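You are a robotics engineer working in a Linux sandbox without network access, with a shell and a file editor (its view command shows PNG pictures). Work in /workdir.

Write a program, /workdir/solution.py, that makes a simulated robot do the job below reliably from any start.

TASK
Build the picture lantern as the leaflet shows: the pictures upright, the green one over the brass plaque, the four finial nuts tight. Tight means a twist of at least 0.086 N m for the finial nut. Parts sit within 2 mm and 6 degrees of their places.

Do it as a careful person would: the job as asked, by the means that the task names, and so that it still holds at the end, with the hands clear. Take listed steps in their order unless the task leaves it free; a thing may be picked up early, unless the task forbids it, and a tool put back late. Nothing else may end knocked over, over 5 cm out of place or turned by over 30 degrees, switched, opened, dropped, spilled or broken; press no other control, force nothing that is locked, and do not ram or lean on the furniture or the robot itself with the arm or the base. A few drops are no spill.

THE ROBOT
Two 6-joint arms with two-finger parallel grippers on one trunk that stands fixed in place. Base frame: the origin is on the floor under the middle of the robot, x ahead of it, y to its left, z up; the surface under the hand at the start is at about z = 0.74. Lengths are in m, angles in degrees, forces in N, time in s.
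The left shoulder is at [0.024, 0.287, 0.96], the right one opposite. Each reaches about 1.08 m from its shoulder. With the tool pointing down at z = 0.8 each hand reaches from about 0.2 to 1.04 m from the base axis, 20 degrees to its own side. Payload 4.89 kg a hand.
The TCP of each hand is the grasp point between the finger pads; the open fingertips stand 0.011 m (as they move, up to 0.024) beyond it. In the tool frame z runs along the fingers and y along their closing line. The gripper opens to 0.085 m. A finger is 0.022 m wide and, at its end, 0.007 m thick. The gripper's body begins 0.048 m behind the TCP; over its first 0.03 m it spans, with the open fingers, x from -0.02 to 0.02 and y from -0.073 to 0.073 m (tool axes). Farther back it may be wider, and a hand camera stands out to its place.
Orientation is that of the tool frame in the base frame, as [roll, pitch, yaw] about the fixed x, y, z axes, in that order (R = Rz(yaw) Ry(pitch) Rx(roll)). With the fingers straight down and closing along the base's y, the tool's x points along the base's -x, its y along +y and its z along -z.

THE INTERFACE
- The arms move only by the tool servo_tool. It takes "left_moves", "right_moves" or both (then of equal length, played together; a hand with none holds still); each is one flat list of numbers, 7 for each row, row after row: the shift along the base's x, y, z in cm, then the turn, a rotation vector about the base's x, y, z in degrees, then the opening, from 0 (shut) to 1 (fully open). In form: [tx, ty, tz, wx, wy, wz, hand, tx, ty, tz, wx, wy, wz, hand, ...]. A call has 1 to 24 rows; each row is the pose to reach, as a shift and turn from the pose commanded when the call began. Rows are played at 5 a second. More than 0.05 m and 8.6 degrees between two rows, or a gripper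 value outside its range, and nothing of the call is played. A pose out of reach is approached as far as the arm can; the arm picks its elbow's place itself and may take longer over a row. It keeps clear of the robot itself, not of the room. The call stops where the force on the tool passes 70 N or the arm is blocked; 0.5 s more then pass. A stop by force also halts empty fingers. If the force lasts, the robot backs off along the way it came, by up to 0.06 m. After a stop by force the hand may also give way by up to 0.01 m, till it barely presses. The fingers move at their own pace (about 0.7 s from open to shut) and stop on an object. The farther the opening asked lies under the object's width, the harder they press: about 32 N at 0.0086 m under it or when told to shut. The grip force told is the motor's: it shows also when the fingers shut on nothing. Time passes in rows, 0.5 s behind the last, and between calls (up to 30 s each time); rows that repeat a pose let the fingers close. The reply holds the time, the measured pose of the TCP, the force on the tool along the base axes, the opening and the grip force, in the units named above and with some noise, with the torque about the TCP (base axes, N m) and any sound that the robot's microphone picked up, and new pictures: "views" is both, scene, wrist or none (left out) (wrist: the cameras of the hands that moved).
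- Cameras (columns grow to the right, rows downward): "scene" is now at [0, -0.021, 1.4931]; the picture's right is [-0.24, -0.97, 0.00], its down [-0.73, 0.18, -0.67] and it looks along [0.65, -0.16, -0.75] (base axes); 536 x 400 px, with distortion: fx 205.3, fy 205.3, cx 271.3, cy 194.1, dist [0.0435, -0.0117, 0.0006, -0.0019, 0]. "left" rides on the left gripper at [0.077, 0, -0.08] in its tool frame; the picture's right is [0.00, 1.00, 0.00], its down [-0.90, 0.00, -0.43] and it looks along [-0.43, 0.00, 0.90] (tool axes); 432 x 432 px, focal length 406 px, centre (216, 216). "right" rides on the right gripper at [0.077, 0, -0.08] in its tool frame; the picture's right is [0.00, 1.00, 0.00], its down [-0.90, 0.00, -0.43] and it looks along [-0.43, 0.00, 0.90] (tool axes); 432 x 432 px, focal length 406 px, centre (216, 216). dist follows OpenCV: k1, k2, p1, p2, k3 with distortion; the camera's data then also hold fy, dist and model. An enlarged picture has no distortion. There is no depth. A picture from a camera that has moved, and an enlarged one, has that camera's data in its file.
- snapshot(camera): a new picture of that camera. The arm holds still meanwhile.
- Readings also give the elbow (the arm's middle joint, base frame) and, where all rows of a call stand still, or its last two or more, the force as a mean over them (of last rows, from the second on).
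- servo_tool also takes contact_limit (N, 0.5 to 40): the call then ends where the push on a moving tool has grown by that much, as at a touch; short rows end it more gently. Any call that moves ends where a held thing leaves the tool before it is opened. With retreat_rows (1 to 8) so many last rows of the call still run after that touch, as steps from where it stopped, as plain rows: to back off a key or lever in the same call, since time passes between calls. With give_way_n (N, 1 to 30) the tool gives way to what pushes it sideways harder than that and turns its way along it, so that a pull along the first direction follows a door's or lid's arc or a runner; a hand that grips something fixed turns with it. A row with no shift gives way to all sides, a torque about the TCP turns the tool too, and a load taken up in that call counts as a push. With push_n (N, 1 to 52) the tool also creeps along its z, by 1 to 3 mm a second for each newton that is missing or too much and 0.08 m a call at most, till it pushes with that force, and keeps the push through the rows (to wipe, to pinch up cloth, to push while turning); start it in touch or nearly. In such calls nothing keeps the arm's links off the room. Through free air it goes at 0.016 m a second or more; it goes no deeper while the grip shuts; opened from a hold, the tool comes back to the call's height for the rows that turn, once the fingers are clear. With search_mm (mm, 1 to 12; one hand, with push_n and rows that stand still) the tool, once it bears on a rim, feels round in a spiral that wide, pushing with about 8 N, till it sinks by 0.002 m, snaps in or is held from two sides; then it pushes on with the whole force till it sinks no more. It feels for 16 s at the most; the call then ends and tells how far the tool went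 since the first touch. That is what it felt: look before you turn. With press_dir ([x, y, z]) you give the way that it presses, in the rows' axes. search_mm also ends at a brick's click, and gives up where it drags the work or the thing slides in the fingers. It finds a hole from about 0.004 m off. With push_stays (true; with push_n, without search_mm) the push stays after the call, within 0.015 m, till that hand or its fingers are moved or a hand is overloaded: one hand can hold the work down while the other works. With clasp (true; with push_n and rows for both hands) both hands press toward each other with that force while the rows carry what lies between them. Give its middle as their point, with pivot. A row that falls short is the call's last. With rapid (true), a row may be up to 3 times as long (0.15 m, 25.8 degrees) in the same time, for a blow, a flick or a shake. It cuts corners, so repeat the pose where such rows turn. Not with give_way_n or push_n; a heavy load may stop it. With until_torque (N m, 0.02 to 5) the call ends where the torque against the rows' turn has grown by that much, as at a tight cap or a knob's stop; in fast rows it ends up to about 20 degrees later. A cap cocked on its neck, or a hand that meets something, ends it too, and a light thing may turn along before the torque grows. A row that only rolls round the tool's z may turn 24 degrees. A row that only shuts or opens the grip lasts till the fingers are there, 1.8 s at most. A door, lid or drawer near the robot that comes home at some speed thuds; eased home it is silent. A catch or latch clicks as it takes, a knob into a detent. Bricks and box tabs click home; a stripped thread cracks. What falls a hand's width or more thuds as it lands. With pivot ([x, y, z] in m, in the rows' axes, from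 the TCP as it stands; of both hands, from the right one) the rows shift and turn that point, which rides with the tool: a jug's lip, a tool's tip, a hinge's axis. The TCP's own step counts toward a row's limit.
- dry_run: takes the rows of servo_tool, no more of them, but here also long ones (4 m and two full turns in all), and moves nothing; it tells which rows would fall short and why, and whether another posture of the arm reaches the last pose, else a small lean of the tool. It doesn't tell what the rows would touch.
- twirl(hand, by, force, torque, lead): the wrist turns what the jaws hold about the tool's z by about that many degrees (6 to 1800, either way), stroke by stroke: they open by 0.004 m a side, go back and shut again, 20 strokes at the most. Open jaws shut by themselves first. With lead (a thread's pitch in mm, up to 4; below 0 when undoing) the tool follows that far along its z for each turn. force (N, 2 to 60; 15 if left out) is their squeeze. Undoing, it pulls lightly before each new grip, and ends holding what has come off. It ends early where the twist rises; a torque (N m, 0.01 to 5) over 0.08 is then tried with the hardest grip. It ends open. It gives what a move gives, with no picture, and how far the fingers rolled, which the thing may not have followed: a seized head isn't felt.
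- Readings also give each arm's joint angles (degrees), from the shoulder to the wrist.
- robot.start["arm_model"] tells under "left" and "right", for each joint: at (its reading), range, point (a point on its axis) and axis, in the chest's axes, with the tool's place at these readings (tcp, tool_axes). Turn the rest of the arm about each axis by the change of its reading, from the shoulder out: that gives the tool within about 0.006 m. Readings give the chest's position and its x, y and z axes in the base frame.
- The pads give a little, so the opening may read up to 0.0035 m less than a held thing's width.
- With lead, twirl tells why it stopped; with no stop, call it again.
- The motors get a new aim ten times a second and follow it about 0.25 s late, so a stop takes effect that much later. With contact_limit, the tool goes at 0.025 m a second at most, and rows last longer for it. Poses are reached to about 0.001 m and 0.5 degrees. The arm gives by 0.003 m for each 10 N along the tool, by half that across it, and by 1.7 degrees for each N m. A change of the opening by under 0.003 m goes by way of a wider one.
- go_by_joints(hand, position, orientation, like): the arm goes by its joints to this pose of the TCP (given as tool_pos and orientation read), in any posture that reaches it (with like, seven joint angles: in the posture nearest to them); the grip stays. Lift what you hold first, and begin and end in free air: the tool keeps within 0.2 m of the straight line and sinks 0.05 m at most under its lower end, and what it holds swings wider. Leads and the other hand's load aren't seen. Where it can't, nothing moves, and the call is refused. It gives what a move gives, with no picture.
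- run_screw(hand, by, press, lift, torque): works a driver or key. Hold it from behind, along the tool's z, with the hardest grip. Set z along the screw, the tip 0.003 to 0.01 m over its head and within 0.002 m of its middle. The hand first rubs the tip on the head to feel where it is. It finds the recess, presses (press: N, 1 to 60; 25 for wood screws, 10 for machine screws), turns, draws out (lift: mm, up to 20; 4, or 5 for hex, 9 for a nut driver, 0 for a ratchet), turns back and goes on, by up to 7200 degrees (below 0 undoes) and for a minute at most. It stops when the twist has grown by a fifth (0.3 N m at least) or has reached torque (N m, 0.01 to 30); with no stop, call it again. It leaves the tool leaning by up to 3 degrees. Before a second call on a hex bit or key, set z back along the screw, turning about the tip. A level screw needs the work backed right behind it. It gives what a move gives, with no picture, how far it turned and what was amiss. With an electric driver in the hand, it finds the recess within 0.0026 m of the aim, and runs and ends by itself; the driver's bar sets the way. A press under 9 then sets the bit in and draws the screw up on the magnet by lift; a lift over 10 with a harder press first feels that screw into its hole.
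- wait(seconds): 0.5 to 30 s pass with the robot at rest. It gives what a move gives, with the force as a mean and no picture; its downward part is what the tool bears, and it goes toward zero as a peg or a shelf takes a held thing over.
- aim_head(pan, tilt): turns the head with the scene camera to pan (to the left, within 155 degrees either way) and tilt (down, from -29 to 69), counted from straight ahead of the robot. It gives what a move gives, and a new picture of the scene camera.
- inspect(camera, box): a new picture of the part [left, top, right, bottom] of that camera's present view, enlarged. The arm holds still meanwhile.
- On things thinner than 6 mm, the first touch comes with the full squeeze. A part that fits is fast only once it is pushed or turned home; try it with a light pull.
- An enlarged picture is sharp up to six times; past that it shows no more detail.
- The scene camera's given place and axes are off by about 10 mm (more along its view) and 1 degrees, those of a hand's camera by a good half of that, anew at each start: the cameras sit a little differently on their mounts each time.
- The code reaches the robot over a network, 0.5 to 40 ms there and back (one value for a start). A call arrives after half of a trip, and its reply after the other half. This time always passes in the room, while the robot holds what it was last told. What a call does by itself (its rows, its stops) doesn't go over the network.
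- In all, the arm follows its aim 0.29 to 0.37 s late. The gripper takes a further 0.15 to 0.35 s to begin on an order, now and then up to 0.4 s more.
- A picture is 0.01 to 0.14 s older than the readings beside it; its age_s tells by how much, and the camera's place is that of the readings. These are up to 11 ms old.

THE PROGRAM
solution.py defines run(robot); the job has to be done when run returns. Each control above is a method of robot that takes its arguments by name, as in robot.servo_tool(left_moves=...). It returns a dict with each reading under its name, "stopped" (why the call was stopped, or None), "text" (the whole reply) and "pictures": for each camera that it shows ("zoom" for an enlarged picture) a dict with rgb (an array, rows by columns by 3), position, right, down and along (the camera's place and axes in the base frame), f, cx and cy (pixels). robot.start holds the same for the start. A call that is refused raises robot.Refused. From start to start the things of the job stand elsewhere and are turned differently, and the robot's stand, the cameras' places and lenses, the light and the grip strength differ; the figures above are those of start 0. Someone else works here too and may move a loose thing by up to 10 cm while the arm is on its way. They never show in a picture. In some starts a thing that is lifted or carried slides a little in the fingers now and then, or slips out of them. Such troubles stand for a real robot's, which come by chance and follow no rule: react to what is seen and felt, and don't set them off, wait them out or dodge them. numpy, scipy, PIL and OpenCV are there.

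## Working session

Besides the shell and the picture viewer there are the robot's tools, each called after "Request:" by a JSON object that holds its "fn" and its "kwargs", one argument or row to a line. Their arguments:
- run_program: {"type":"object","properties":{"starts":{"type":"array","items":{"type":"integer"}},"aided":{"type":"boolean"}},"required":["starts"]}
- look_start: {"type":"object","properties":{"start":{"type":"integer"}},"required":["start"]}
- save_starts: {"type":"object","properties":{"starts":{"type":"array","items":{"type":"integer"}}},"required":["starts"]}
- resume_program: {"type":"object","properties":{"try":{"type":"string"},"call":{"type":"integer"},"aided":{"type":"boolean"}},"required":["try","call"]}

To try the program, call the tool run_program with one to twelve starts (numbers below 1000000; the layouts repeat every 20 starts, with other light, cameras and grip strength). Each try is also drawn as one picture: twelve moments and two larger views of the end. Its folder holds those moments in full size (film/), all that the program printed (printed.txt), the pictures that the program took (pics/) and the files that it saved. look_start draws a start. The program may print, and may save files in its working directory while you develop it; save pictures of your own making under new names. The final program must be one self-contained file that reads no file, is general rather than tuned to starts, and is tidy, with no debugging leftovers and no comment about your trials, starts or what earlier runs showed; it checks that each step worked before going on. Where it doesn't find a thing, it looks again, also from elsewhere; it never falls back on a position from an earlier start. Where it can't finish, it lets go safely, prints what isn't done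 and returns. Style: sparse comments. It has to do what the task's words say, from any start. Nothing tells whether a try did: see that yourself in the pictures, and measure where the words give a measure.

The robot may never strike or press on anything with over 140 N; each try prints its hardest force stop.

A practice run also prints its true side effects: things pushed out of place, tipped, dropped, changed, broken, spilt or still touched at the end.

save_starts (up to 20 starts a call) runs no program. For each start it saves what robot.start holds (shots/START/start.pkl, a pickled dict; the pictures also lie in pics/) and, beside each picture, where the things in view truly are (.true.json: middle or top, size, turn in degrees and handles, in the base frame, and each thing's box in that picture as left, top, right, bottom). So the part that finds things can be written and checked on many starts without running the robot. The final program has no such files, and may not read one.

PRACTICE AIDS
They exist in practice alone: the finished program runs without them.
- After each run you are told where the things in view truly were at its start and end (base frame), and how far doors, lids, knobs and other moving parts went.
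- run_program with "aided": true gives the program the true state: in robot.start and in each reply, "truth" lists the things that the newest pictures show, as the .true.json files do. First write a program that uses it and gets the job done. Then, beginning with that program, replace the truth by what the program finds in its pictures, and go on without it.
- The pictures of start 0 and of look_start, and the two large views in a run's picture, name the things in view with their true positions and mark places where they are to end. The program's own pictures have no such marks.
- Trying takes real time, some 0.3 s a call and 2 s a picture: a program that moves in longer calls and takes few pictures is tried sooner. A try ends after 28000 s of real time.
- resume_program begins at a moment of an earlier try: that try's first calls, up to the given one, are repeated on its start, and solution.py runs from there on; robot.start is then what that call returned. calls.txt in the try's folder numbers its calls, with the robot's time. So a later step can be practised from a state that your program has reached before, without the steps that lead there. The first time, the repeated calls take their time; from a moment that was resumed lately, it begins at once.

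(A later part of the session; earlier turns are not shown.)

```bash
cd /workdir && cat dev/p2_view.py
```

```text
# ---------------------------------------------------------------- pictures and edge fitting

class View:
    """One picture; mount is the correction to the place that its camera reports."""

    def __init__(self, picture, mount=None):
        self.rgb = np.asarray(picture['rgb'])  #dbg
        self.smooth = cv2.GaussianBlur(np.asarray(picture['rgb'], np.float32), (0, 0), 0.7)
        self.size = np.array(self.smooth.shape[1::-1])
        self.f = picture['f']
        self.centre = np.array([picture['cx'], picture['cy']]) - 0.5
        axes = np.column_stack([picture['right'], picture['down'], picture['along']])
        self.reported = pose(picture['position'], Rotation.from_matrix(axes).as_matrix())
        self.mount = np.eye(4) if mount is None else mount
        self.blind = None
        self.arm = self.tool = self.fingers = None

    @property
    def camera(self):
        return self.reported @ self.mount

    def project(self, points):
        local = apply(inv(self.camera), points)
        return self.centre + self.f * local[..., :2] / np.maximum(local[..., 2:], 1e-3)

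    def at_height(self, pixels, z):
        flat = (np.asarray(pixels, float) - self.centre) / self.f
        ray = np.concatenate([flat, np.ones_like(flat[..., :1])], -1) @ self.camera[:3, :3].T
        eye = self.camera[:3, 3]
        return eye + ray * (z - eye[2]) / np.minimum(ray[..., 2:], -1e-3)

    def shows(self, pixels, margin=3):
        inside = np.all((pixels >= margin) & (pixels <= self.size - 1 - margin), -1)
        if self.blind is not None:
            column, row = np.clip(pixels, 0, self.size - 1).astype(int).T
            inside &= self.blind[row, column].T == 0
        return inside

    def sample(self, pixels, image=None):
        image = self.smooth if image is None else image
        flat = np.asarray(pixels, np.float32).reshape(-1, 2)
        padded = np.resize(flat, (len(flat) // 256 + 1, 256, 2))
        values = cv2.remap(image, padded, None, cv2.INTER_LINEAR, borderMode=cv2.BORDER_REPLICATE)
        return values.reshape((-1,) + image.shape[2:])[:len(flat)].reshape(np.shape(pixels)[:-1] + image.shape[2:])

    def footprint(self, shape, T, grow=0):
        """A mask of the pixels that the shape covers."""
        mask = np.zeros(self.smooth.shape[:2], np.uint8)
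        for _, corners in shape.solids:
            pixels = np.clip(self.project(apply(T, corners)), -8000, 8000)
            cv2.fillConvexPoly(mask, cv2.convexHull(np.round(pixels).astype(np.int32)), 1)
        kernel = np.ones((2 * abs(grow) + 1,) * 2, np.uint8)
        return cv2.dilate(mask, kernel) if grow >= 0 else cv2.erode(mask, kernel)

    def motion(self, points, frame):
        """How the points' pixels move with a small shift and turn in that frame: points x 2 x 6."""
        x, y, z = apply(inv(self.camera), points).T
        slope = np.array([[z, 0 * z, -x], [0 * z, z, -y]]).transpose(2, 0, 1) * (self.f / z ** 2)[:, None, None]
        slope = slope @ self.camera[:3, :3].T @ frame[:3, :3]
        return np.concatenate([slope, np.cross(apply(inv(frame), points)[:, None], slope)], 2)


@lru_cache(maxsize=10)
def edge_maps(view):
    """Edge strength (0 to 255) across each of eight directions, for three degrees of tolerance."""
    dx, dy = (cv2.Sobel(view.smooth, cv2.CV_32F, a, 1 - a, ksize=1) for a in (1, 0))
    xx, xy, yy = (np.sum(a * b, 2) for a, b in ((dx, dx), (dx, dy), (dy, dy)))
    strength = 255 * np.minimum(np.sqrt(xx + yy) / (view.smooth.mean(2) + 60) / 0.2, 1)
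    direction = np.arctan2(2 * xy, xx - yy) / 2
    sharp = [(strength * np.cos(direction - k * np.pi / 8) ** 6).astype(np.uint8) for k in range(8)]
    maps = []
    for radius in (4, 2, 0):
        disc = cv2.getStructuringElement(cv2.MORPH_ELLIPSE, (2 * radius + 1,) * 2)
        layers = [cv2.GaussianBlur(cv2.dilate(layer, disc), (0, 0), 0.5 + radius / 2) for layer in sharp]
        maps.append(np.pad(layers, ((0, 0), (1, 1), (1, 1)), constant_values=38))
    return maps


def hidden(points, eye, shape, grow):
    """Which points the shape's solids, grown by that much, hide from the eye; all in the shape's frame."""
    covered = np.zeros(len(points), bool)
    for planes, _ in shape.solids:
        start = points @ planes[:, :3].T - planes[:, 3] - grow
        rate = planes[:, :3] @ eye - planes[:, 3] - grow - start
        cross = -start / np.where(np.abs(rate) < 1e-12, 1e-12, rate)
        covered |= np.max(np.where(rate < 0, cross, 0), 1) < np.min(np.where(rate >= 0, cross, 1), 1)
    return covered


def in_sight(view, points, others, grow=0.7 * MM):
    seen = view.shows(view.project(points))
    for other, place in others:
        back = inv(place)
        seen[seen] = ~hidden(apply(back, points[seen]), apply(back, view.camera[:3, 3]), other, grow)
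    return seen


def visible_edges(view, shape, T, others=(), spacing=4.0):
    """Points on the edges that the view shows, their pixels and the edges' normals there."""
    eye = apply(inv(T), view.camera[:3, 3])
    a, b, n1, n2, crease = np.split(shape.edges, [3, 6, 9, 12], 1)
    toward = unit(eye - (a + b) / 2)
    c1, c2 = np.sum(n1 * toward, 1), np.sum(n2 * toward, 1)
    keep = (c1 * c2 < 0) | ((crease[:, 0] > 0) & (np.minimum(c1, c2) > 0.12))
    a, b = a[keep], b[keep]
    lengths = np.minimum(np.linalg.norm(view.project(apply(T, b)) - view.project(apply(T, a)), axis=1), 600)
    ends = np.cumsum(lengths)
    marks = np.arange(spacing / 2, lengths.sum() - 1e-6, spacing)
    index = np.searchsorted(ends, marks)
    along = (b - a)[index]
    local = b[index] - along * ((ends[index] - marks) / lengths[index])[:, None]
    points = apply(T, local)
    pixels = view.project(points)
    tangents = unit(view.project(apply(T, local + 1e-4 * unit(along))) - pixels)
    seen = ~hidden(local, eye, shape, -0.15 * MM) & in_sight(view, points, others)
    return points[seen], pixels[seen], (tangents @ QUARTER_TURN)[seen]


def find_edges(view, pixels, normals, reach):
    """Offsets to the likeliest edge along each normal, with weights (0 where there is none)."""
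    steps = np.arange(-reach - 2, reach + 3)
    tangents = normals @ QUARTER_TURN
    line = pixels[:, None] + steps[None, :, None] * normals[:, None]
    profile = sum(view.sample(line + side * tangents[:, None]) for side in (-1.5, 0, 1.5)) / 3
    change = np.linalg.norm(profile[:, 2:] - profile[:, :-2], axis=2)
    left, middle, right, steps = change[:, :-2], change[:, 1:-1], change[:, 2:], steps[2:-2]
    strength = middle / (profile[:, 2:-2].mean(2) + 60)
    peaks = (middle >= left) & (middle > right) & (strength > 0.035)
    merit = np.where(peaks, np.minimum(strength, 0.35) * np.exp(-0.5 * (steps / (0.7 * reach)) ** 2), 0)
    pick = np.arange(len(pixels)), np.argmax(merit, 1)
    left, middle, right = left[pick], middle[pick], right[pick]
    offset = steps[pick[1]] + 0.5 * (right - left) / np.maximum(2 * middle - left - right, 1e-6)
    found = merit[pick] > 0
    return np.where(found, offset, 0), np.where(found, np.minimum(strength[pick] / 0.15, 1), 0)


Fit = namedtuple('Fit', 'T score count')


def best_of(fits):
    return max(fits, key=lambda fit: fit.score, default=Fit(np.eye(4), 0.0, 0))


def freedom(x=0.0, y=0.0, z=0.0, about_x=0.0, about_y=0.0, about_z=0.0):
    """How far a pose may be off, given in mm and degrees."""
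    return np.maximum(np.r_[np.multiply([x, y, z], MM), np.radians([about_x, about_y, about_z])], 1e-6)


def refine(views, shape, T, free, others=(), frame=None, reaches=(3, 2, 2), start=None, calibrate=False):
    """The pose near T whose edges lie on the pictured ones; with calibrate, the views' mount is fitted too."""
    frame = T if frame is None else frame
    x = np.zeros(6) if start is None else start.copy()
    mount = freedom(*[20] * 3, *[2] * 3) if calibrate else freedom() / 100
    drift = np.repeat([1e-3] + [1e-3 if calibrate else 0.12 for _ in views[1:]], 2) * MM
    stiffness = 1 / np.r_[free, mount, drift] ** 2
    score, offset = 0.0, []
    for reach in reaches:
        moved = frame @ twist(x)
        rows = []
        for k, view in enumerate(views):
            points, pixels, normals = visible_edges(view, shape, moved @ inv(frame) @ T, others)
            if len(points):
                own = -np.einsum('pi,pij->pj', normals, view.motion(points, view.camera))
                rows.append(np.c_[np.einsum('pi,pij->pj', normals, view.motion(points, moved)), own,
                                  np.kron(np.eye(len(views))[k], own[:, :2]), np.transpose(find_edges(view, pixels, normals, reach))])
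        if not rows:
            return Fit(T, 0.0, 0)
        rows = np.vstack(rows)
        J, offset, trust = rows[:, :-2], rows[:, -2], rows[:, -1]
        step = np.zeros(len(stiffness))
        for _ in range(6):
            weight = trust / (1 + ((offset - J @ step) / (0.25 * reach)) ** 2)
            pull = J.T @ (weight * offset) - stiffness * np.r_[x, np.zeros(len(step) - 6)]
            step = np.linalg.solve(J.T @ (J * weight[:, None]) + np.diag(stiffness), pull)
        x = untwist(twist(x) @ twist(step[:6]))
        if calibrate:
            for view in views:
                view.mount = view.mount @ twist(step[6:12])
        score = np.mean(trust * np.exp(-0.5 * ((offset - J @ step) / 0.8) ** 2))
    return Fit(frame @ twist(x) @ inv(frame) @ T, score, len(offset))


def search(views, shape, T, free, others=(), frame=None, tries=4):
    """Like refine, but first tries poses all over the range that free allows."""
    frame = T if frame is None else frame
    random = np.random.default_rng(0)
    samples = []
    for view in views:
        points, pixels, normals = visible_edges(view, shape, T, others)
        every = slice(None, None, len(points) * len(views) // 260 + 1)
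        layer = np.round(np.arctan2(normals[:, 1], normals[:, 0]) * 8 / np.pi).astype(int) % 8
        if len(points):
            samples.append((view, pixels[every], view.motion(points[every], frame), layer[every]))
    if not samples:
        return Fit(T, 0.0, 0)

    def merit(xs, level):
        total = 0
        for view, pixels, slopes, layer in samples:
            at = (xs @ slopes.reshape(-1, 6).T).reshape(len(xs), -1, 2) + pixels + 1.5
            at = np.clip(at, 0, view.size + 1).astype(np.int32)
            total = total + edge_maps(view)[level][layer, at[..., 1], at[..., 0]].sum(1, dtype=int)
        return total

    slopes = np.concatenate([sample[2] for sample in samples]).reshape(-1, 6)
    metric = np.linalg.cholesky(2 * slopes.T @ slopes / len(slopes) + np.diag(1 / free ** 2))
    xs = random.uniform(-1, 1, (5000, 6)) * free
    for level, scatter, keep in ((0, 4, 60), (0, 2.5, 50), (1, 1.5, 40), (1, 1, 30), (2, 0.6, 20), (2, 0, tries)):
        xs = xs[np.argsort(-merit(xs, level))[:1200]]
        spots, best = xs @ metric, []
        while len(xs) and len(best) < keep:
            best.append(xs[0])
            apart = np.linalg.norm(spots - spots[0], axis=1) > max(scatter, 1.5)
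            xs, spots = xs[apart], spots[apart]
        best = np.array(best)
        jitter = scatter * 0.6 * random.normal(size=(len(best) * 40, 6)) @ np.linalg.inv(metric)
        xs = np.vstack([best, np.clip(np.repeat(best, 40, 0) + jitter, -1.1 * free, 1.1 * free)])
    return best_of(refine(views, shape, T, free, others, frame, start=x) for x in best)
```

```bash
cd /workdir && cat dev/p3_find.py
```

```text
# ---------------------------------------------------------------- finding things by colour and outline

def colours(view):
    """Masks of the things' colours, judged against the blue of the table."""
    bluish = view.smooth[view.smooth[..., 2] > 1.12 * view.smooth[..., 0] + 2]
    table = np.median(bluish, 0) if len(bluish) > 2000 else np.array([90.0, 107.0, 125.0])
    red, green, blue = np.log(view.smooth / table + 0.04).transpose(2, 0, 1)
    warm, lush = red - blue - 0.38, green - (red + blue) / 2
    return {
        'brown': (warm > 0) & (lush < -0.02) & (green < 0.3),
        'white': (np.abs(warm - 0.06) < 0.16) & (np.abs(lush) < 0.04) & (green > -0.15),
        'cream': (warm > 0.05) & (lush > 0.008) & (lush < 0.02 + 0.25 * warm) & (warm < 0.7) | (green < -1.2) & (lush > -0.03),
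        'brass': (warm > 0.42) & (lush > 0.13 * warm) & (lush < 0.45 * warm),
        'yellow': (warm > 0.2) & (lush > 0.33 * warm) & (lush < 0.56 * warm),
        'green': (warm > -0.15) & (lush > 0.07) & (lush > 0.56 * warm),
        'orange': (warm > 0.4) & (lush < 0.28 * warm) & ((lush > -0.03) | (warm > 0.65)),
        'blue': (warm < -0.13) & ((lush + 0.13 * warm > -0.027) | (warm < -0.54)),
        'any': (warm > -0.16) | (lush + 0.13 * warm > -0.027) | (warm < -0.54),
    }


class Thing:
    def __init__(self, kind, colour, T, score=1.0):
        self.kind, self.colour, self.T, self.score = kind, colour, T, score
        self.shape = SHAPES[kind]

    @property
    def middle(self):
        return apply(self.T, (0, 0, self.shape.corners[:, 2].max() / 2))

    def __str__(self):
        return f'{self.colour} {self.kind}' if self.kind == 'panel' else self.kind


class Survey:
    """Views of the table in which things are found one by one; what is found is then left out of them."""

    def __init__(self, views, table, known=()):
        self.views, self.table = views, table
        self.colours = [colours(view) for view in views]
        for view in views:
            view.blind = view.footprint(view.fingers, view.tool, 6)
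        self.open = [1 - view.blind for view in views]
        self.taken = []
        for shape, T in known:
            self.take(shape, T)

    def take(self, shape, T):
        self.taken.append((shape, T))
        for view, mask in zip(self.views, self.open):
            mask &= 1 - view.footprint(shape, T, 2)

    def keep_to_table(self):
        """Leaves out of the views what lies beyond the blue table top; gives the outline of that."""
        grid = np.stack(np.meshgrid(np.arange(0.1, 1.3, 0.01), np.arange(-1, 1, 0.01), [self.table], indexing='ij'), -1)[:, :, 0]
        hits, seen = self.votes(grid, 'any')
        _, labels = cv2.connectedComponents(cv2.morphologyEx(np.uint8(2 * hits < seen), cv2.MORPH_OPEN, np.ones((3, 3))))
        top = labels == np.argmax(np.bincount(labels.ravel())[1:]) + 1
        outline = cv2.convexHull(np.float32(grid[top][:, :2]))[:, 0]
        slab = Shape().solid(outline / MM, -1, 0)
        for view, mask in zip(self.views, self.open):
            pixels = np.stack(np.meshgrid(*[np.arange(0, size, 4) for size in view.size]), -1)
            inside = slab.distance(view.at_height(pixels, self.table).reshape(-1, 3) - self.table * UP) < 0.005
            mask &= cv2.resize(np.uint8(inside).reshape(pixels.shape[:2]), mask.shape[::-1], interpolation=cv2.INTER_NEAREST)
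        return outline

    def votes(self, points, colour):
        """In how many views each point has that colour, and in how many it is seen."""
        hits, seen = np.zeros((2,) + points.shape[:-1])
        for view, masks, mask in zip(self.views, self.colours, self.open):
            column, row = np.moveaxis(np.clip(view.project(points) + 1.5, 0, view.size + 1).astype(np.int32), -1, 0)
            verdict = np.pad(mask * (1 + masks[colour]), 1)[row, column]
            hits, seen = hits + (verdict == 2), seen + (verdict > 0)
        return hits, seen

    def guesses(self, inner, outer, colour, count, swing=np.pi, tumble=0):
        """Poses at which the inner points have the colour and the outer ones have not; with tumble, at any height and tilt."""
        random = np.random.default_rng(0)
        points = np.vstack([inner, outer])
        radius = np.linalg.norm(inner[:, :2 + tumble], axis=1).max()
        spread = np.array([radius, radius, tumble * radius, 0.6 * swing, tumble * 1.5])
        apart = np.array([1, 1, tumble, tumble * radius / 2, radius / 2])

        def placed(xs, local):
            x, y, z, yaw, tilt = np.moveaxis(xs, -1, 0)
            side = (local[..., 1] + 1j * local[..., 2]) * np.exp(1j * tilt)
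            flat = (local[..., 0] + 1j * side.real) * np.exp(1j * yaw)
            return np.stack([flat.real + x, flat.imag + y, side.imag + z + self.table], -1)

        def merit(xs):
            if len(xs) > 600:
                return np.r_[merit(xs[:600]), merit(xs[600:])]
            spots = placed(xs[:, None], points)
            hits, seen = self.votes(spots, colour)
            hits *= spots[..., 2] > self.table
            inside, outside = (np.s_[:, :len(inner)], np.s_[:, len(inner):])
            return hits[inside].sum(1) / (seen[inside].sum(1) + 60) - hits[outside].sum(1) / (seen[outside].sum(1) + 30) / (2 + tumble)

        seeds = []
        for view, masks, mask in zip(self.views, self.colours, self.open):
            _, labels = cv2.connectedComponents(cv2.morphologyEx(mask * masks[colour], cv2.MORPH_OPEN, np.ones((2, 2))))
            pixels = np.argwhere(labels)
            weights = np.bincount(labels.ravel())[labels[labels > 0]] ** -0.5
            if len(pixels):
                pixels = random.choice(pixels[:, ::-1], min(500, 2 * len(pixels)) * (1 + 2 * tumble), p=weights / weights.sum())
                xs = random.uniform((0, 0, 0, -swing, 0), (0, 0, 0.14 * tumble, swing, np.pi * tumble), (len(pixels), 5))
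                xs[:, 2] *= random.uniform(size=len(xs))
                spots = placed(xs, random.choice(inner, len(pixels)))
                xs[:, :2] = (view.at_height(pixels, spots[:, 2:]) - spots)[:, :2]
                seeds.append(xs)
        if not seeds:
            return []
        xs = np.vstack(seeds)
        for scatter in np.repeat([0.3, 0.2, 0.1, 0.05, 0.03], 1 + tumble).tolist() + [0]:
            merits, best = merit(xs), []
            while merits.max() > 0.2 and len(best) < (3 * count + 10 if scatter else count):
                best.append(xs[np.argmax(merits)])
                merits[np.linalg.norm((xs - best[-1]) * apart, axis=1) < max(0.3 * radius, 0.014 * (scatter <= 0.1 and not tumble))] = 0
            if not best:
                return []
            xs = np.vstack([best, np.repeat(best, 30, 0) + random.normal(size=(30 * len(best), 5)) * scatter * spread])
        return [standing((x, y, self.table + z), np.degrees(yaw)) @ turn('x', np.degrees(tilt)) for x, y, z, yaw, tilt in best]

    def confirm(self, shape, T, colour, free):
        """The edge fit near T in the views that show the place best, scored by edges and colour together."""
        points = apply(T, shape.filling[:200])
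        shares = np.array([in_sight(view, points, self.taken).mean() for view in self.views])
        views = [self.views[k] for k in np.argsort(-shares)[:3] if shares[k] > 0.7 * shares.max()]
        fit = search(views, shape, T, free, self.taken, standing(points.mean(0), yaw_of(T)), tries=2)
        return Fit(fit.T, fit.score * np.sqrt(self.share(shape, fit.T, colour)) * min(1, fit.count / 12), fit.count)

    def share(self, shape, T, colour):
        hits, seen = self.votes(apply(T, shape.filling[:200]), colour)
        return hits.sum() / (seen.sum() + 40)

    def accept(self, kind, colour, fits, count, least=0.38):
        shape, found = SHAPES[kind], []
        for fit in sorted(fits, key=lambda fit: -fit.score):
            points = apply(fit.T, shape.filling[:200])
            vacant = all(np.mean(other.distance(apply(inv(T), points)) < 0) < 0.35 for other, T in self.taken)
            if fit.score > least and vacant and len(found) < count:
                found.append(Thing(kind, colour, fit.T, fit.score))
                self.take(shape, fit.T)
        return found

    def find(self, kind, colour, count):
        shape = SHAPES[kind]
        guesses = self.guesses(shape.filling[:80], ring_round(shape), colour, count + 2) if count else []
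        fits = [self.confirm(shape, T, colour, freedom(5, 5, 0.5, 0, 0, 8)) for T in guesses]
        return self.accept(kind, colour, fits, count)

    def fit_fallen(self, kind, colour):
        """The best fit of a part in any attitude."""
        shape = SHAPES[kind]
        middle = shift(z=-shape.corners[:, 2].max() / 2)
        inner, outer = apply(middle, shape.filling[:80]), apply(middle, shape.frame[::len(shape.frame) // 50 + 1])
        guesses = self.guesses(inner, outer * (1 + 0.005 / outer.max(0)), colour, 12, tumble=1)
        return best_of(self.confirm(shape, T @ middle, colour, freedom(5, 5, 5, 10, 8, 10)) for T in guesses)

    def picture_upright(self, T):
        """Whether the dark band under a panel's picture lies at the foot of that pose."""
        darkness = np.zeros(2)
        for view, (k, end) in product(self.views, enumerate((T, upended(SHAPES['panel'], T)))):
            face = np.sign(apply(inv(end), view.camera[:3, 3])[1]) * PANEL_THICKNESS / 2
            band, margin = (apply(end, np.array([[x, face, z] for x in range(-26, 27, 4)]) * MM) for z in (10.4, 3.6))
            seen = in_sight(view, band, self.taken) & in_sight(view, margin, self.taken)
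            ratio = view.sample(view.project(band)).sum(1) / (view.sample(view.project(margin)).sum(1) + 1)
            darkness[k] += np.sum(0.78 - np.minimum(ratio[seen], 1)) * abs(view.camera[:3, 2] @ end[:3, 1])
        return darkness[0] + 0.2 * T[2, 2] > darkness[1]

    def find_leaflet(self):
        """Goes by the sheet's foot, which faces the robot."""
        shape, along = SHAPES['leaflet'], np.linspace(-0.205, 0.205, 40)
        inner = np.vstack([np.c_[np.full(40, 0.58 * z - 0.15), along, np.full(40, z)] for z in (0.006, 0.025)])
        outer = np.vstack([np.c_[np.full(40, -0.158), along, np.zeros(40)], inner[[0, 39, 40, 79] * 3] * (1, 1.08, 1)])
        guesses = [T for T in self.guesses(inner, outer, 'white', 6, swing=0.4) if T[0, 3] > 0.6]
        fits = [self.confirm(shape, T, 'white', freedom(12, 40, 0, 0, 0, 3)) for T in guesses[:3]]
        return self.accept('leaflet', 'white', fits, 1, least=0.2)

    def find_holder(self, holder):
        """The rack or the board with the parts that stand in it."""
        shape = SHAPES[holder]
        kind, places, height, tints = HOLDERS[holder]
        best = 0, []
        for T in self.guesses(shape.filling[:80], ring_round(shape), 'any', 3):
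            fit = self.confirm(shape, T, 'any', freedom(6, 6, 0.5, 0, 0, 3))
            slots = [fit.T @ shift(0, place * MM, height * MM) for place in places]
            filled = sum(max(self.share(SHAPES[kind], slot, tint) for tint in tints) for slot in slots)
            best = max(best, (fit.score + 0.25 * filled, fit, slots), key=lambda entry: entry[0])
        if best[0] < 0.4:
            return []
        _, fit, slots = best
        found = [Thing(holder, 'grey', fit.T, fit.score)]
        free = freedom(4, 8, 0.5, 2, 0, 3)
        for slot in slots:
            tint = max(tints, key=lambda tint: self.share(SHAPES[kind], slot, tint))
            found += self.accept(kind, tint, [self.confirm(SHAPES[kind], slot, tint, free)], 1)
        self.take(shape, fit.T)
        return found


HOLDERS = {'rack': ('panel', RACK_SLOTS, RACK_FLOOR, ('blue', 'orange', 'yellow', 'green')),
           'board': ('post', BOARD_PEGS, BOARD_TOP, ('brown',))}


def upended(shape, T):
    return T @ shift(z=shape.corners[:, 2].max()) @ turn('x', 180)


def ring_round(shape):
    around = circle(1, sides=64)
    outline = shape.corners[:, :2]
    ring = outline[np.argmax(around @ outline.T, 1)] + 0.008 * around
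    along = np.cumsum(np.linalg.norm(ring - np.roll(ring, 1, 0), axis=1))
    x, y = (np.interp(np.arange(40) / 40 * along[-1], along, column, period=along[-1]) for column in ring.T)
    return np.c_[x, y, np.full(40, 0.002)]
```

```bash
cd /workdir && cat dev/p4_arm.py
```

```text
# ---------------------------------------------------------------- one arm

CAMERA = pose((0.077, 0, -0.08), Rotation.from_euler('xyz', [-25.5, 0, 90], degrees=True).as_matrix())
FOCAL_LENGTH, PICTURE = 406, 432
DOWN = turn('y', 180)
FULL_OPENING = 0.085
METRES_PER_DEGREE = 0.005
ARM_LENGTH, WRIST_ASIDE, WRIST_AHEAD, WRIST_LENGTH = 0.816, 0.131, 0.1, 0.242
ELBOW_ROOM, SIDE_ROOM, WRIST_RANGE = 0.17, 0.63, 125

# A part in a hand: its pose in the tool's frame, its width between the fingers and where it may be put back.
Load = namedtuple('Load', 'part held width origin')


def pointing(position, yaw, lean=0.0):
    """A tool pose with the fingers down, leaning ahead by lean; at yaw 0 the camera is on the robot's side."""
    return standing(position, yaw) @ turn('y', -lean) @ DOWN


def looking(point, distance, yaw, lean=0.0):
    return pointing(point, yaw, lean) @ pose(-CAMERA[:3, 3] - distance * CAMERA[:3, 2])


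def heading(tool):
    return np.degrees(np.arctan2(-tool[0, 1], tool[1, 1]))


def between(A, B, fractions):
    """Tool poses on the way from A to B; the wrist never turns by way of the back."""
    yaw_a, yaw_b = heading(A), heading(B)
    lean_a, lean_b = (pose(rotation=(turn('z', -yaw) @ T)[:3, :3]) for yaw, T in ((yaw_a, A), (yaw_b, B)))
    swing = untwist(inv(lean_a) @ lean_b)
    return [standing(A[:3, 3] + f * (B - A)[:3, 3], yaw_a + f * (yaw_b - yaw_a)) @ lean_a @ twist(f * swing) for f in fractions]


def path(A, B, step=0.04, ease=True):
    """Rows from A to B; easing out lets the arm arrive without a left-over error."""
    distance, angle = gap(A, B)
    length = max(distance, (angle + abs(heading(B) - heading(A)) - abs(wrap(heading(B) - heading(A)))) * METRES_PER_DEGREE * 1.1,
                 abs(heading(B) - heading(A)) * METRES_PER_DEGREE, 1e-6)
    tail = [left for left in (0.024, 0.009, 0.003, 0.001) if ease and left < min(0.7 * length, step)]
    main = length - (tail[0] if tail else 0)
    marks = np.r_[np.linspace(0, main, int(np.ceil(main / step)) + 1)[1:], length - np.array(tail[1:] + [0] * bool(tail))]
    return between(A, B, marks / length)


class Arm:
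    def __init__(self, robot, name):
        self.robot, self.name = robot, name
        self.side = 1 if name == 'left' else -1
        self.shoulder = np.add(robot.start['chest position'], robot.start['arm_model'][name]['point'][0])
        self.other, self.load, self.side_room = None, None, SIDE_ROOM
        self.mount = np.eye(4)
        self.read(robot.start)
        self.aim, self.stopped = self.tool, None
        self.opening = min(self.width, FULL_OPENING)

    def read(self, reply):
        def reading(key):
            return np.array(reply[f'{self.name}_{key}'], float)

        self.tool = pose(reading('tool_pos'), Rotation.from_euler('xyz', reading('orientation'), degrees=True).as_matrix())
        self.width = float(reading('grip_width'))
        self.force = reading('mean force' if f'{self.name}_mean force' in reply else 'force')  #dbg
        self.torque = reading('ft_torque')  #dbg
        self.joints = reading('joint angles').tolist()

    def call(self, control, **arguments):
        reply = getattr(self.robot, control)(**arguments)
        self.read(reply)
        self.other.read(reply)
        self.stopped = reply['stopped']

    def rows(self, poses):
        shifts = [100 * (T - self.aim)[:3, 3] for T in poses]
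        turns = [Rotation.from_matrix((T @ inv(self.aim))[:3, :3]).as_rotvec(degrees=True) for T in poses]
        return {f'{self.name}_moves': np.c_[shifts, turns, np.full(len(poses), self.opening / FULL_OPENING)].ravel().tolist()}

    def play(self, poses, **options):
        """Moves through the poses; False if the arm was stopped or fell short."""
        while poses:
            count = 1
            while count < min(24, len(poses)) and gap(self.aim, poses[count])[1] < 120:
                count += 1
            batch, poses = poses[:count], poses[count:]
            self.call('servo_tool', **self.rows(batch), **options)
            distance, angle = gap(batch[-1], self.tool)
            if self.stopped or distance > 0.004 or angle > 3:
                self.aim = self.tool
                return False
            self.aim = batch[-1]
        return True

    def go(self, *targets, step=0.04, **options):
        corners = [self.aim, *targets]
        rows = [T for a, b in zip(corners, corners[1:]) for T in path(a, b, step, ease=b is targets[-1])]
        return self.play(rows + rows[-1:], **options)

    def posture(self, tool):
        """The joints from the elbow to the camera at that tool pose, and how much reach is left."""
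        wrist = apply(tool, (0, 0, -WRIST_LENGTH)) - self.shoulder
        pan = np.arctan2(wrist[1], wrist[0]) + self.side * np.arcsin(WRIST_ASIDE / max(np.hypot(*wrist[:2]), WRIST_ASIDE))
        plane = np.array([[np.cos(pan), np.sin(pan), 0], UP])
        ahead = WRIST_AHEAD * unit(plane @ tool[:3, 2]) @ QUARTER_TURN
        end = plane @ wrist - ahead
        elbow = (end + np.sqrt(max(ARM_LENGTH ** 2 - end @ end, 0)) * unit(end) @ QUARTER_TURN) / 2
        joints = self.shoulder + np.array([elbow @ plane, end @ plane, wrist - ahead @ plane, wrist])
        return np.vstack([joints, tool[:3, 3], (tool @ CAMERA)[:3, 3]]), ARM_LENGTH - np.linalg.norm(end)

    def spare_reach(self, tool):
        joints, spare = self.posture(tool)
        return spare if np.max(self.side * joints[:, 1]) < self.side_room and abs(heading(tool)) < WRIST_RANGE else -1

    def outline(self, tool):
        joints = self.posture(tool)[0]
        return np.linspace(joints[:-1], joints[1:], 6).reshape(-1, 3)

    def crowds(self, tool, others=None):
        """Whether the arm at that pose comes too near the other one, as it stands or at those poses."""
        theirs = np.vstack([self.other.outline(T) for T in others or [self.other.aim]])
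        return cdist(self.outline(tool), theirs).min() < ELBOW_ROOM

    def anchor(self, target):
        """A short move that leaves no doubt about the commanded pose."""
        angles = Rotation.from_matrix(target[:3, :3]).as_euler('xyz', degrees=True)
        self.call('go_by_joints', hand=self.name, position=target[:3, 3].tolist(), orientation=angles.tolist(), like=self.joints)
        self.aim = target

    def grip(self, opening):
        self.opening = float(np.clip(opening, 0, FULL_OPENING))
        self.play([self.aim] * 3)

    def holds(self):
        return self.load is not None and -min(0.005, self.load.width / 2) < self.width - self.load.width < 0.003

    def twirl(self, degrees, torque):
        self.call('twirl', hand=self.name, by=degrees, force=15, torque=torque, lead=float(np.copysign(THREAD_PITCH, degrees)))
        self.aim, self.opening = self.tool, self.width
        log('   twirl', degrees, fmt(self.tool), self.width, self.force, self.torque, self.robot.last['time_s'])

    def view(self, picture):
        view = View(picture, self.mount)
        view.tool = pose(self.tool[:3, 3], view.reported[:3, :3] @ CAMERA[:3, :3].T)
        view.reported = view.tool @ CAMERA
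        view.fingers, view.arm = finger_shape(self.width / MM), self
        return view

    def look(self, points=None):
        """A picture, enlarged round the points if any are given."""
        if points is None:
            return self.view(self.robot.snapshot(camera=self.name)['pictures'][self.name])
        local = apply(inv(self.tool @ CAMERA @ self.mount), points)
        pixels = np.clip(FOCAL_LENGTH * local[:, :2] / local[:, 2:] + PICTURE / 2, 0, PICTURE)
        side = int(np.clip(np.ptp(pixels, axis=0).max() + 8, PICTURE / 6, PICTURE))
        left, top = np.clip((pixels.min(0) + pixels.max(0) - side) / 2, 0, PICTURE - side).astype(int).tolist()
        return self.view(self.robot.inspect(camera=self.name, box=[left, top, left + side, top + side])['pictures']['zoom'])
```

```bash
cd /workdir && sed -n 1,400p dev/p5_job.py
```

```text
# ---------------------------------------------------------------- the job

# Width between the fingers, TCP above the part's foot and height at which it meets the lantern (mm);
# the turn after which it looks the same (degrees, 0 if round); how exactly it has to be aimed (mm).
Kind = namedtuple('Kind', 'width grip entry period aim')
KINDS = {
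    'light': Kind(37.8, 29, DECK, 0, 0.4),
    'tube': Kind(46, 56, WELL_FLOOR + 17.2, 0, 0.5),
    'post': Kind(17.9, 84, ROD_TOP, 90, 0.35),
    'panel': Kind(PANEL_THICKNESS, 87, EAVES, 180, 0.2),
    'roof': Kind(18, 41, ROD_TOP, 90, 0.35),
    'nut': Kind(17.8, 27, ROD_TOP, 0, 0.35),
}

# The leaflet's steps, in the frame of the base, whose plaque faces -y.
STEPS = [
    [Thing('light', 'white', shift(z=WELL_FLOOR * MM))],
    [Thing('tube', 'cream', shift(z=DECK * MM))],
    [Thing('post', 'brown', shift(*rod * MM, POCKET_FLOOR * MM)) for rod in RODS],
    *[[Thing('panel', colour, turn('z', side) @ shift(0, -40 * MM, DECK * MM))]
      for colour, side in (('blue', -90), ('orange', 180), ('yellow', 90), ('green', 0))],
    [Thing('roof', 'brown', shift(z=EAVES * MM))],
    [Thing('nut', 'brass', shift(*rod * MM, ROOF_TOP * MM)) for rod in RODS],
]
PLAQUE = np.array([[x, -58, z] for x in np.linspace(-18, 18, 13) for z in (11, 14, 17)]) * MM
TABLE, SEATED = 0.74, 0.0016
NUT_TORQUE, NUT_RESTS = 0.13, 0.0065
MEETING = (0.45, 0, 0.27)

# Camera places over an arm's own side of the table (x, y, lean), and views of the base (heading, lean, distance).
PARKED = (0.36, 0.48, -20)
TOURS = [((0.41, 0.40, -14), (0.41, 0.13, -14), (0.66, 0.15, -20), (0.68, 0.42, -20)),
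         (PARKED, (0.36, 0.20, -20), (0.56, 0.06, 0), (0.60, 0.30, 0), (0.64, 0.48, -10))]
CALIBRATION_VIEWS = ((0, 0, 0.34), (-45, 20, 0.42), (-85, 0, 0.28), (-40, -20, 0.24), (40, -20, 0.24), (95, 0, 0.28), (50, 20, 0.42))
DETOURS = sorted(product(range(-90, 91, 15), range(-20, 31, 10), (0, 0.04, 0.08)),
                 key=lambda detour: np.linalg.norm(np.divide(detour, (15, 8, 0.03))))

# A seat is given in the base's frame; a plan without a goal only sets the part down there.
Plan = namedtuple('Plan', 'cost arm part goal hold seat')


class Lost(Exception):
    """A thing is not where it was thought to be."""


class Trouble(Exception):
    """The job cannot go on."""


def around(shape, T, margin):
    corners = apply(T, shape.corners)
    return np.vstack([corners + step * margin for step in np.vstack([np.eye(3), -np.eye(3)])])


def hand_of(arm, body=False):
    return [(finger_shape(arm.width / MM), arm.tool)] + [(HAND_BODY, arm.tool)] * body


def clearance(tool, opening, points):
    local = apply(inv(tool), points)
    local = local[np.hypot(local[:, 0], local[:, 1]) < 0.13]
    return min(shape.distance(local).min() for shape in (finger_shape(opening), HAND_BODY)) if len(local) else 0.05


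def cheapest(plans):
    return min(plans, key=lambda plan: plan.cost, default=None)


def top_hold(kind, yaw, lean=0, higher=0):
    return pointing((0, 0, (KINDS[kind].grip + higher - 15) * MM), yaw, lean) @ shift(z=-0.015)


def width_in(kind, hold):
    return PANEL_WIDTH if kind == 'panel' and abs(hold[0, 1]) > 0.5 else KINDS[kind].width


@lru_cache
def side_holds(kind):
    """Holds across a fallen part that leave its top free for the other hand, each with a cost."""
    shape, holds = SHAPES[kind], []
    _, half, length = shape.corners.max(0) / MM
    width = width_in(kind, pointing(0, 90))
    for yaw, lean, side, height, depth in product((90, 270), (60, 75, 90, 105), (1, -1), (-4, 10, 22, 34, 46), (half - 0.6, 7)):
        hold = pointing((0, 0, height * MM), yaw, side * lean) @ shift(z=(depth - fingertip(width)) * MM)
        hand = apply(hold, np.vstack([finger_shape(width).frame, HAND_BODY.frame]))
        free = min(clearance(top_hold(kind, k, higher=6 * (kind == 'nut')), KINDS[kind].width + 14, hand) for k in (0, 180))
        if height < 0.56 * length and free > 0.0012 and clearance(hold, width + 4, shape.frame) > 0.001:
            holds.append((hold, abs(height - length / 2) / 20 + max(0, 7 - depth) / 3 + max(0, 0.008 - free) * 300))
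    return holds


class Job:
    def __init__(self, robot):
        self.robot = robot  #dbg
        self.arms = left, right = Arm(robot, 'left'), Arm(robot, 'right')
        left.other, right.other = right, left
        self.table = TABLE
        self.base = None
        self.things = []
        self.built = []
        self.tried = []

    def wanted(self):
        return [goal for step in STEPS for goal in step if goal not in self.built]

    def parts(self, goal):
        return [thing for thing in self.things if str(thing) == str(goal)]

    def lantern(self):
        """The base and what is built on it, as one shape."""
        shape = Shape().add(SHAPES['base'], np.eye(4))
        for goal in self.built:
            shape.add(goal.shape, goal.T)
        return shape

    def surroundings(self, skip=None):
        return [(thing.shape, thing.T) for thing in self.things if thing is not skip]

    def obstacles(self, skip=None):
        solids = self.surroundings(skip) + [(SHAPES['base'], self.base)] + [(goal.shape, self.base @ goal.T) for goal in self.built]
        return np.vstack([apply(T, shape.frame) for shape, T in solids])

    # ------------------------------------------------------------ getting about

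    def cruising_height(self):
        return self.table + (0.162 if any(goal.kind == 'roof' for goal in self.built) else 0.137)

    def clear_of_leaflet(self, tools):
        sheets = [apply(thing.T, thing.shape.frame) for thing in self.things if thing.kind == 'leaflet']
        return all(clearance(tool, 60, points) > 0.02 for points in sheets for tool in tools)

    def route(self, start, target, hang):
        """Up, across and down, so that what hangs below the TCP passes over everything."""
        if np.linalg.norm((start - target)[:2, 3]) < 0.004 and gap(start, target)[1] < 3:
            return [target]
        for z in self.cruising_height() + hang + np.array([0, 0.05, 0.1, 0.15]):
            ends = [shift(z=max(z - T[2, 3], 0)) @ T for T in (start, target)]
            if self.clear_of_leaflet([shift(z=-down) @ T for T in between(*ends, np.linspace(0.1, 0.9, 9)) for down in (0, hang - 0.024)]):
                break
        return [end for end, T in zip(ends, (start, target)) if z > T[2, 3] + 0.002] + [target]

    def travel(self, arm, target, hang=0.024, polite=True, **options):
        """Takes the hand to the target; an empty other hand gets out of its way."""
        other, parked = arm.other, self.overlook(arm.other, *PARKED)
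        for attempt in range(3):
            corners = self.route(arm.aim, target, hang)
            sweep = [T for a, b in zip([arm.aim] + corners, corners) for T in between(a, b, np.linspace(0.2, 1, 5))]
            if polite and not other.load and gap(other.aim, parked)[0] > 0.02 and any(map(arm.crowds, sweep)):
                log('   make way', other.name)
                self.travel(other, parked, polite=False)
            if arm.go(*corners, **options):
                return True
            log('!! travel', arm.name, arm.stopped, fmt(inv(target) @ arm.tool), 'to', fmt(target), 'call', self.robot.n)
            if arm.stopped:
                break
            if attempt < 2 and arm.aim[2, 3] > self.cruising_height() + hang - 0.02:
                arm.go(pose(0.05 * unit((arm.shoulder - arm.aim[:3, 3]) * (1, 1, 0))) @ arm.aim, **options)
        return False

    def overlook(self, arm, x, y, lean):
        tool = pointing((0, 0, 0), 0, lean)
        return pose((x, arm.side * y, self.table + 0.5) - (tool @ CAMERA)[:3, 3]) @ tool

    def station(self, arm, place=PARKED):
        """Brings the camera to a place high over the table."""
        arm.opening = FULL_OPENING
        self.travel(arm, self.overlook(arm, *place))

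    def face(self, arm, point, distance, yaw, lean, busy=None):
        """Points the camera from as near to that direction as reach, room and the other arm's busy poses allow."""
        for more_yaw, more_lean, farther in DETOURS:
            place = looking(point, distance + farther, yaw + more_yaw, lean + more_lean)
            if (place[2, 3] > self.cruising_height() + 0.02 and arm.spare_reach(place) > 0.012
                    and not arm.crowds(place, busy) and self.clear_of_leaflet([place])):
                if more_yaw or more_lean or farther: log('   face', arm.name, yaw, lean, '+', more_yaw, more_lean, farther)  #dbg
                if gap(arm.aim, place)[0] > 0.02:
                    self.travel(arm, place)
                return
        log('!! no viewpoint')
        self.station(arm)

    def watch(self, arm, work):
        """Brings the idle hand's camera to the lantern's side, clear of the other hand's work at that pose."""
        arm.opening = FULL_OPENING
        self.face(arm, apply(self.base, (0, 0, 0.1)), 0.47, -arm.side * 62, 30, [work, shift(z=0.12) @ work])

    def settle(self, arm, target, tip, tolerance, across=None):
        """The arm moves in steps of a millimetre, so the approach is repeated until the tip arrives well."""
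        goal = apply(target, tip)
        arm.anchor(target)
        misses = []  #dbg
        for _ in range(14):
            miss = goal - apply(arm.tool, tip)
            off = np.linalg.norm(miss[:2])
            misses.append(round(float(off * 1000), 2))  #dbg
            if (off if across is None else max(abs(miss @ across), off / 3)) < tolerance:
                break
            place = pose(arm.tool[:3, 3] + miss, target[:3, :3])
            arm.play([pose(np.full(3, k * MM)) @ place for k in (1, 2, 1, 0, 0)], give_way_n=8)
        log('   settle', misses, 'miss', miss * 1000, 'angle', round(gap(target, arm.tool)[1], 2))

    def lower(self, arm, z, step):
        """Lets the hand down to that height; False at a touch."""
        if z > arm.aim[2, 3] - 0.0005:
            return True
        return arm.play(path(arm.aim, shift(z=z - arm.aim[2, 3]) @ arm.aim, step, ease=False), contact_limit=6, give_way_n=2)

    def rise(self, arm, height, way=UP):
        arm.play(path(arm.aim, pose(height * way) @ arm.aim, 0.006, ease=False), give_way_n=3)

    def withdraw(self):
        for arm in sorted(self.arms, key=lambda arm: arm.side * arm.tool[1, 3]):
            self.station(arm)

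    # ------------------------------------------------------------ finding out where things are

    def tour(self, stops):
        views = []
        self.withdraw()
        for arm in self.arms:
            for stop in stops:
                self.station(arm, stop)
                views.append(arm.look())
                keep('survey', views[-1])
            self.station(arm)
        return views

    def find_lantern(self, survey, depth=0.5):
        """Depth is how far (mm) the views may be wrong about heights."""
        shape = self.lantern()
        guesses = survey.guesses(SHAPES['base'].filling[:80], ring_round(shape), 'any' if self.built else 'brown', 4)
        turns = (0, 90, 180, 270) if len(self.built) > 2 else (0,)
        fits = [survey.confirm(shape, T @ turn('z', k), 'any', freedom(8, 8, depth, 0, 0, 8)) for T in guesses for k in turns]
        if self.base is not None:
            fits.append(survey.confirm(shape, self.base, 'any', freedom(3, 3, depth, 0, 0, 2)))
        fit = best_of(fits)
        log('find lantern', [round(float(f.score), 2) for f in fits])
        if fit.score < 0.4:
            return False
        yaw = yaw_of(fit.T) if self.base is None else yaw_of(self.base) + wrap(yaw_of(fit.T) - yaw_of(self.base), 90)
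        self.base = standing((*fit.T[:2, 3], self.table), yaw)
        survey.take(shape, self.base)
        return True

    def face_plaque(self, views):
        """Turns the base's frame so that the side with most brass is on -y; an unseen side counts as 0.3 brass."""
        sides = [self.base @ turn('z', k) for k in (0, 90, 180, 270)]
        hits, seen = np.zeros((2, 4))
        for view in views:
            masks = colours(view)
            brass = (masks['brass'] | masks['yellow']).astype(np.float32)
            for k, side in enumerate(sides):
                points = apply(side, PLAQUE)
                points = points[in_sight(view, points, self.surroundings() + [(view.fingers, view.tool)])]
                if len(points) and unit(points.mean(0) - view.camera[:3, 3]) @ side[:3, 1] > 0.12:
                    hits[k], seen[k] = hits[k] + view.sample(view.project(points), brass).sum(), seen[k] + len(points)
        shares = (hits + 3) / (seen + 10)
        log('plaque', shares, seen)
        self.base = sides[np.argmax(shares)]
        return np.sort(shares)[:1:-1]

    def find_plaque(self, views):
        for arm in self.arms * 2:
            best, second = self.face_plaque(views)
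            if best > max(0.45, 1.5 * second):
                return
            self.face(arm, apply(self.base, PLAQUE.mean(0)), 0.3, np.clip(wrap(yaw_of(self.base) + 90), -120, 120), 10)
            views = views + [arm.look(around(SHAPES['base'], self.base, 0.004))]
            keep('plaque', views[-1])
            self.station(arm)
        best, second = self.face_plaque(views)
        if best < 2 * second + 0.05:
            raise Trouble('the plaque was not found')

    def calibrate(self, arm):
        """Finds how the hand's camera sits on its mount, from views of the base; gives those views."""
        shape = SHAPES['base']
        marks = np.array([[*rod, z] for rod in RODS for z in (DECK, ROD_TOP)]) * MM
        views, sightings = [], []
        for yaw, lean, distance in CALIBRATION_VIEWS:
            self.face(arm, apply(self.base, (0, 0, 0.055)), distance, -arm.side * yaw, lean)
            view = arm.look(around(shape, self.base, 0.02))
            view.blind = view.footprint(view.fingers, view.tool, 4)
            fit = search([view], shape, self.base, freedom(18, 18, 14, 1, 1, 3))
            keep('calib', view, items=[('base', fit.T)])
            log('calib', arm.name, yaw, round(fit.score, 2), fit.count)
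            if fit.score > 0.5:
                views.append(view)
                sightings.append(view.project(apply(fit.T, marks)))
        self.station(arm)
        if len(views) < 5:
            raise Lost('the base')

        def misses(x):
            for view in views:
                view.mount = arm.mount @ twist(x[:6])
            seen = [view.project(apply(self.base @ twist(x[6:]), marks)) - pixels for view, pixels in zip(views, sightings)]
            return np.r_[np.ravel(seen), x[9:11] * 2000]

        x = least_squares(misses, np.zeros(12), loss='soft_l1', x_scale=0.01).x
        misses(x)
        fit = refine(views, shape, self.base @ twist(x[6:]), freedom(5, 5, 5, 0.1, 0.1, 2), reaches=(3, 2, 2, 2), calibrate=True)
        log('mount', arm.name, fmt(views[0].mount), 'base', fmt(fit.T), round(fit.score, 2))
        if fit.score < 0.55:
            raise Lost('the base')
        arm.mount, self.table = views[0].mount, fit.T[2, 3]
        self.base = standing(fit.T[:3, 3], yaw_of(fit.T))
        return views

    def calibrate_both(self):
        close, bases = zip(*[(self.calibrate(arm), self.base) for arm in self.arms])
        if gap(*bases)[0] > 0.003:
            raise Lost('the base')
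        self.base = standing(np.mean(bases, 0)[:3, 3], yaw_of(self.base))
        self.table = self.base[2, 3]
        for arm, views in zip(self.arms, close):
            refine(views, SHAPES['base'], self.base, freedom(0, 0, 0, 0, 0, 0.1), calibrate=True)
            arm.mount = views[0].mount
        return sum(close, [])

    def get_ready(self):
        for stops in TOURS * 2:
            views = self.tour(stops)
            self.things = Survey(views, self.table).find_leaflet()
            surveys = (Survey([view for view in views if view.arm is arm], self.table, self.surroundings()) for arm in self.arms)
            if any(self.find_lantern(survey, 14) for survey in surveys):
                with suppress(Lost):
                    close = self.calibrate_both()
                    self.take_stock(views)
                    return self.find_plaque(close)
        raise Trouble('the base was not found')

    def take_stock(self, views):
        for view in views:
            view.mount = view.arm.mount
        survey = Survey(views, self.table)
        wanted = [goal.kind for goal in self.wanted()]
        things = survey.find_leaflet()
        edges = survey.keep_to_table()[:, 1]
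        for arm in self.arms:
            arm.side_room = max(arm.side_room, np.max(arm.side * edges) + 0.08)
        if not self.find_lantern(survey):
            survey.take(self.lantern(), self.base)
        things += survey.find('roof', 'brown', wanted.count('roof'))
        things += survey.find_holder('rack') + survey.find_holder('board')
        for kind, colour in (('tube', 'cream'), ('light', 'white'), ('post', 'brown'), ('nut', 'brass')):
            things += survey.find(kind, colour, wanted.count(kind) - sum(thing.kind == kind for thing in things))
        self.things = things
        report_stock(self)  #dbg

    def survey_rest(self, views):
        """A survey of what is not known yet, which may also lie on the rack or the board."""
        holders = [(thing.shape, thing.T) for thing in self.things if thing.kind in HOLDERS]
        others = [(thing.shape, thing.T) for thing in self.things if thing.kind not in HOLDERS]
        survey = Survey(views, self.table, others + [(self.lantern(), self.base)])
        survey.taken += holders
        return survey

    def examine(self, part):
        """Looks at a doubtful part from three sides; if it is there, in whatever attitude, it joins the known things."""
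        arm, shape = min(self.arms, key=lambda arm: np.linalg.norm(arm.shoulder - part.middle)), part.shape
        views = []
        for yaw, lean in ((-55, 15), (0, -15), (55, 15)):
            self.face(arm, part.middle, 0.3, yaw, lean)
            views.append(arm.look(part.middle + 0.075 * np.vstack([np.eye(3), -np.eye(3)])))
            keep('examine', views[-1], part=(part.kind, part.colour, part.T), known=[(t.kind, t.colour, t.T) for t in self.things], base=self.base, table=self.table, built=[GOALS.index(g) for g in self.built])
        survey = self.survey_rest(views)
        loose = freedom(2, 2, 2, 4, 4, 4)
        fit = best_of([survey.fit_fallen(part.kind, part.colour), survey.confirm(shape, part.T, part.colour, 2 * loose)])
        fit = best_of(survey.confirm(shape, T, part.colour, loose) for T in (fit.T, upended(shape, fit.T)))
        log('   examine', part, 'tilt %.0f' % tilt_of(part.T), part.middle, round(part.score, 2), '->', round(fit.score, 2), fmt(fit.T))
        if tilt_of(part.T) < 5:
            lean = {'panel': (2.5, 0), 'post': (1, 1)}.get(part.kind, (0, 0))
            upright = survey.confirm(shape, part.T, part.colour, freedom(5, 5, 0.3, *lean, 4))
            log('      upright', round(upright.score, 2), fmt(upright.T))
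            fit = upright if upright.score > max(0.3, fit.score - 0.1) else fit
        if part.kind == 'panel' and not survey.picture_upright(fit.T):
            fit = fit._replace(T=upended(shape, fit.T))
        if part.kind in ('post', 'tube') and (tilt_of(fit.T) > 120 or 60 < tilt_of(fit.T) < 90):
            fit = fit._replace(T=upended(shape, fit.T))
        if fit.score > 0.35:
            self.things.append(Thing(part.kind, part.colour, fit.T, fit.score))

    def look_for(self, goal):
        """Looks round, from more places if need be, until a part for that goal is known."""
        trusted = [part.middle for part in self.parts(goal) if tilt_of(part.T) < 5]
        needed = sum(str(other) == str(goal) for other in self.wanted())
        views = []
        for stops in TOURS:
            views += self.tour(stops)
            self.take_stock(views)
            for part in self.parts(goal):
                if all(np.linalg.norm(part.middle - middle) > 0.006 for middle in trusted):
                    self.things.remove(part)
                    self.examine(part)
            survey = self.survey_rest(views)
            survey.keep_to_table()
            for _ in range(3):
```

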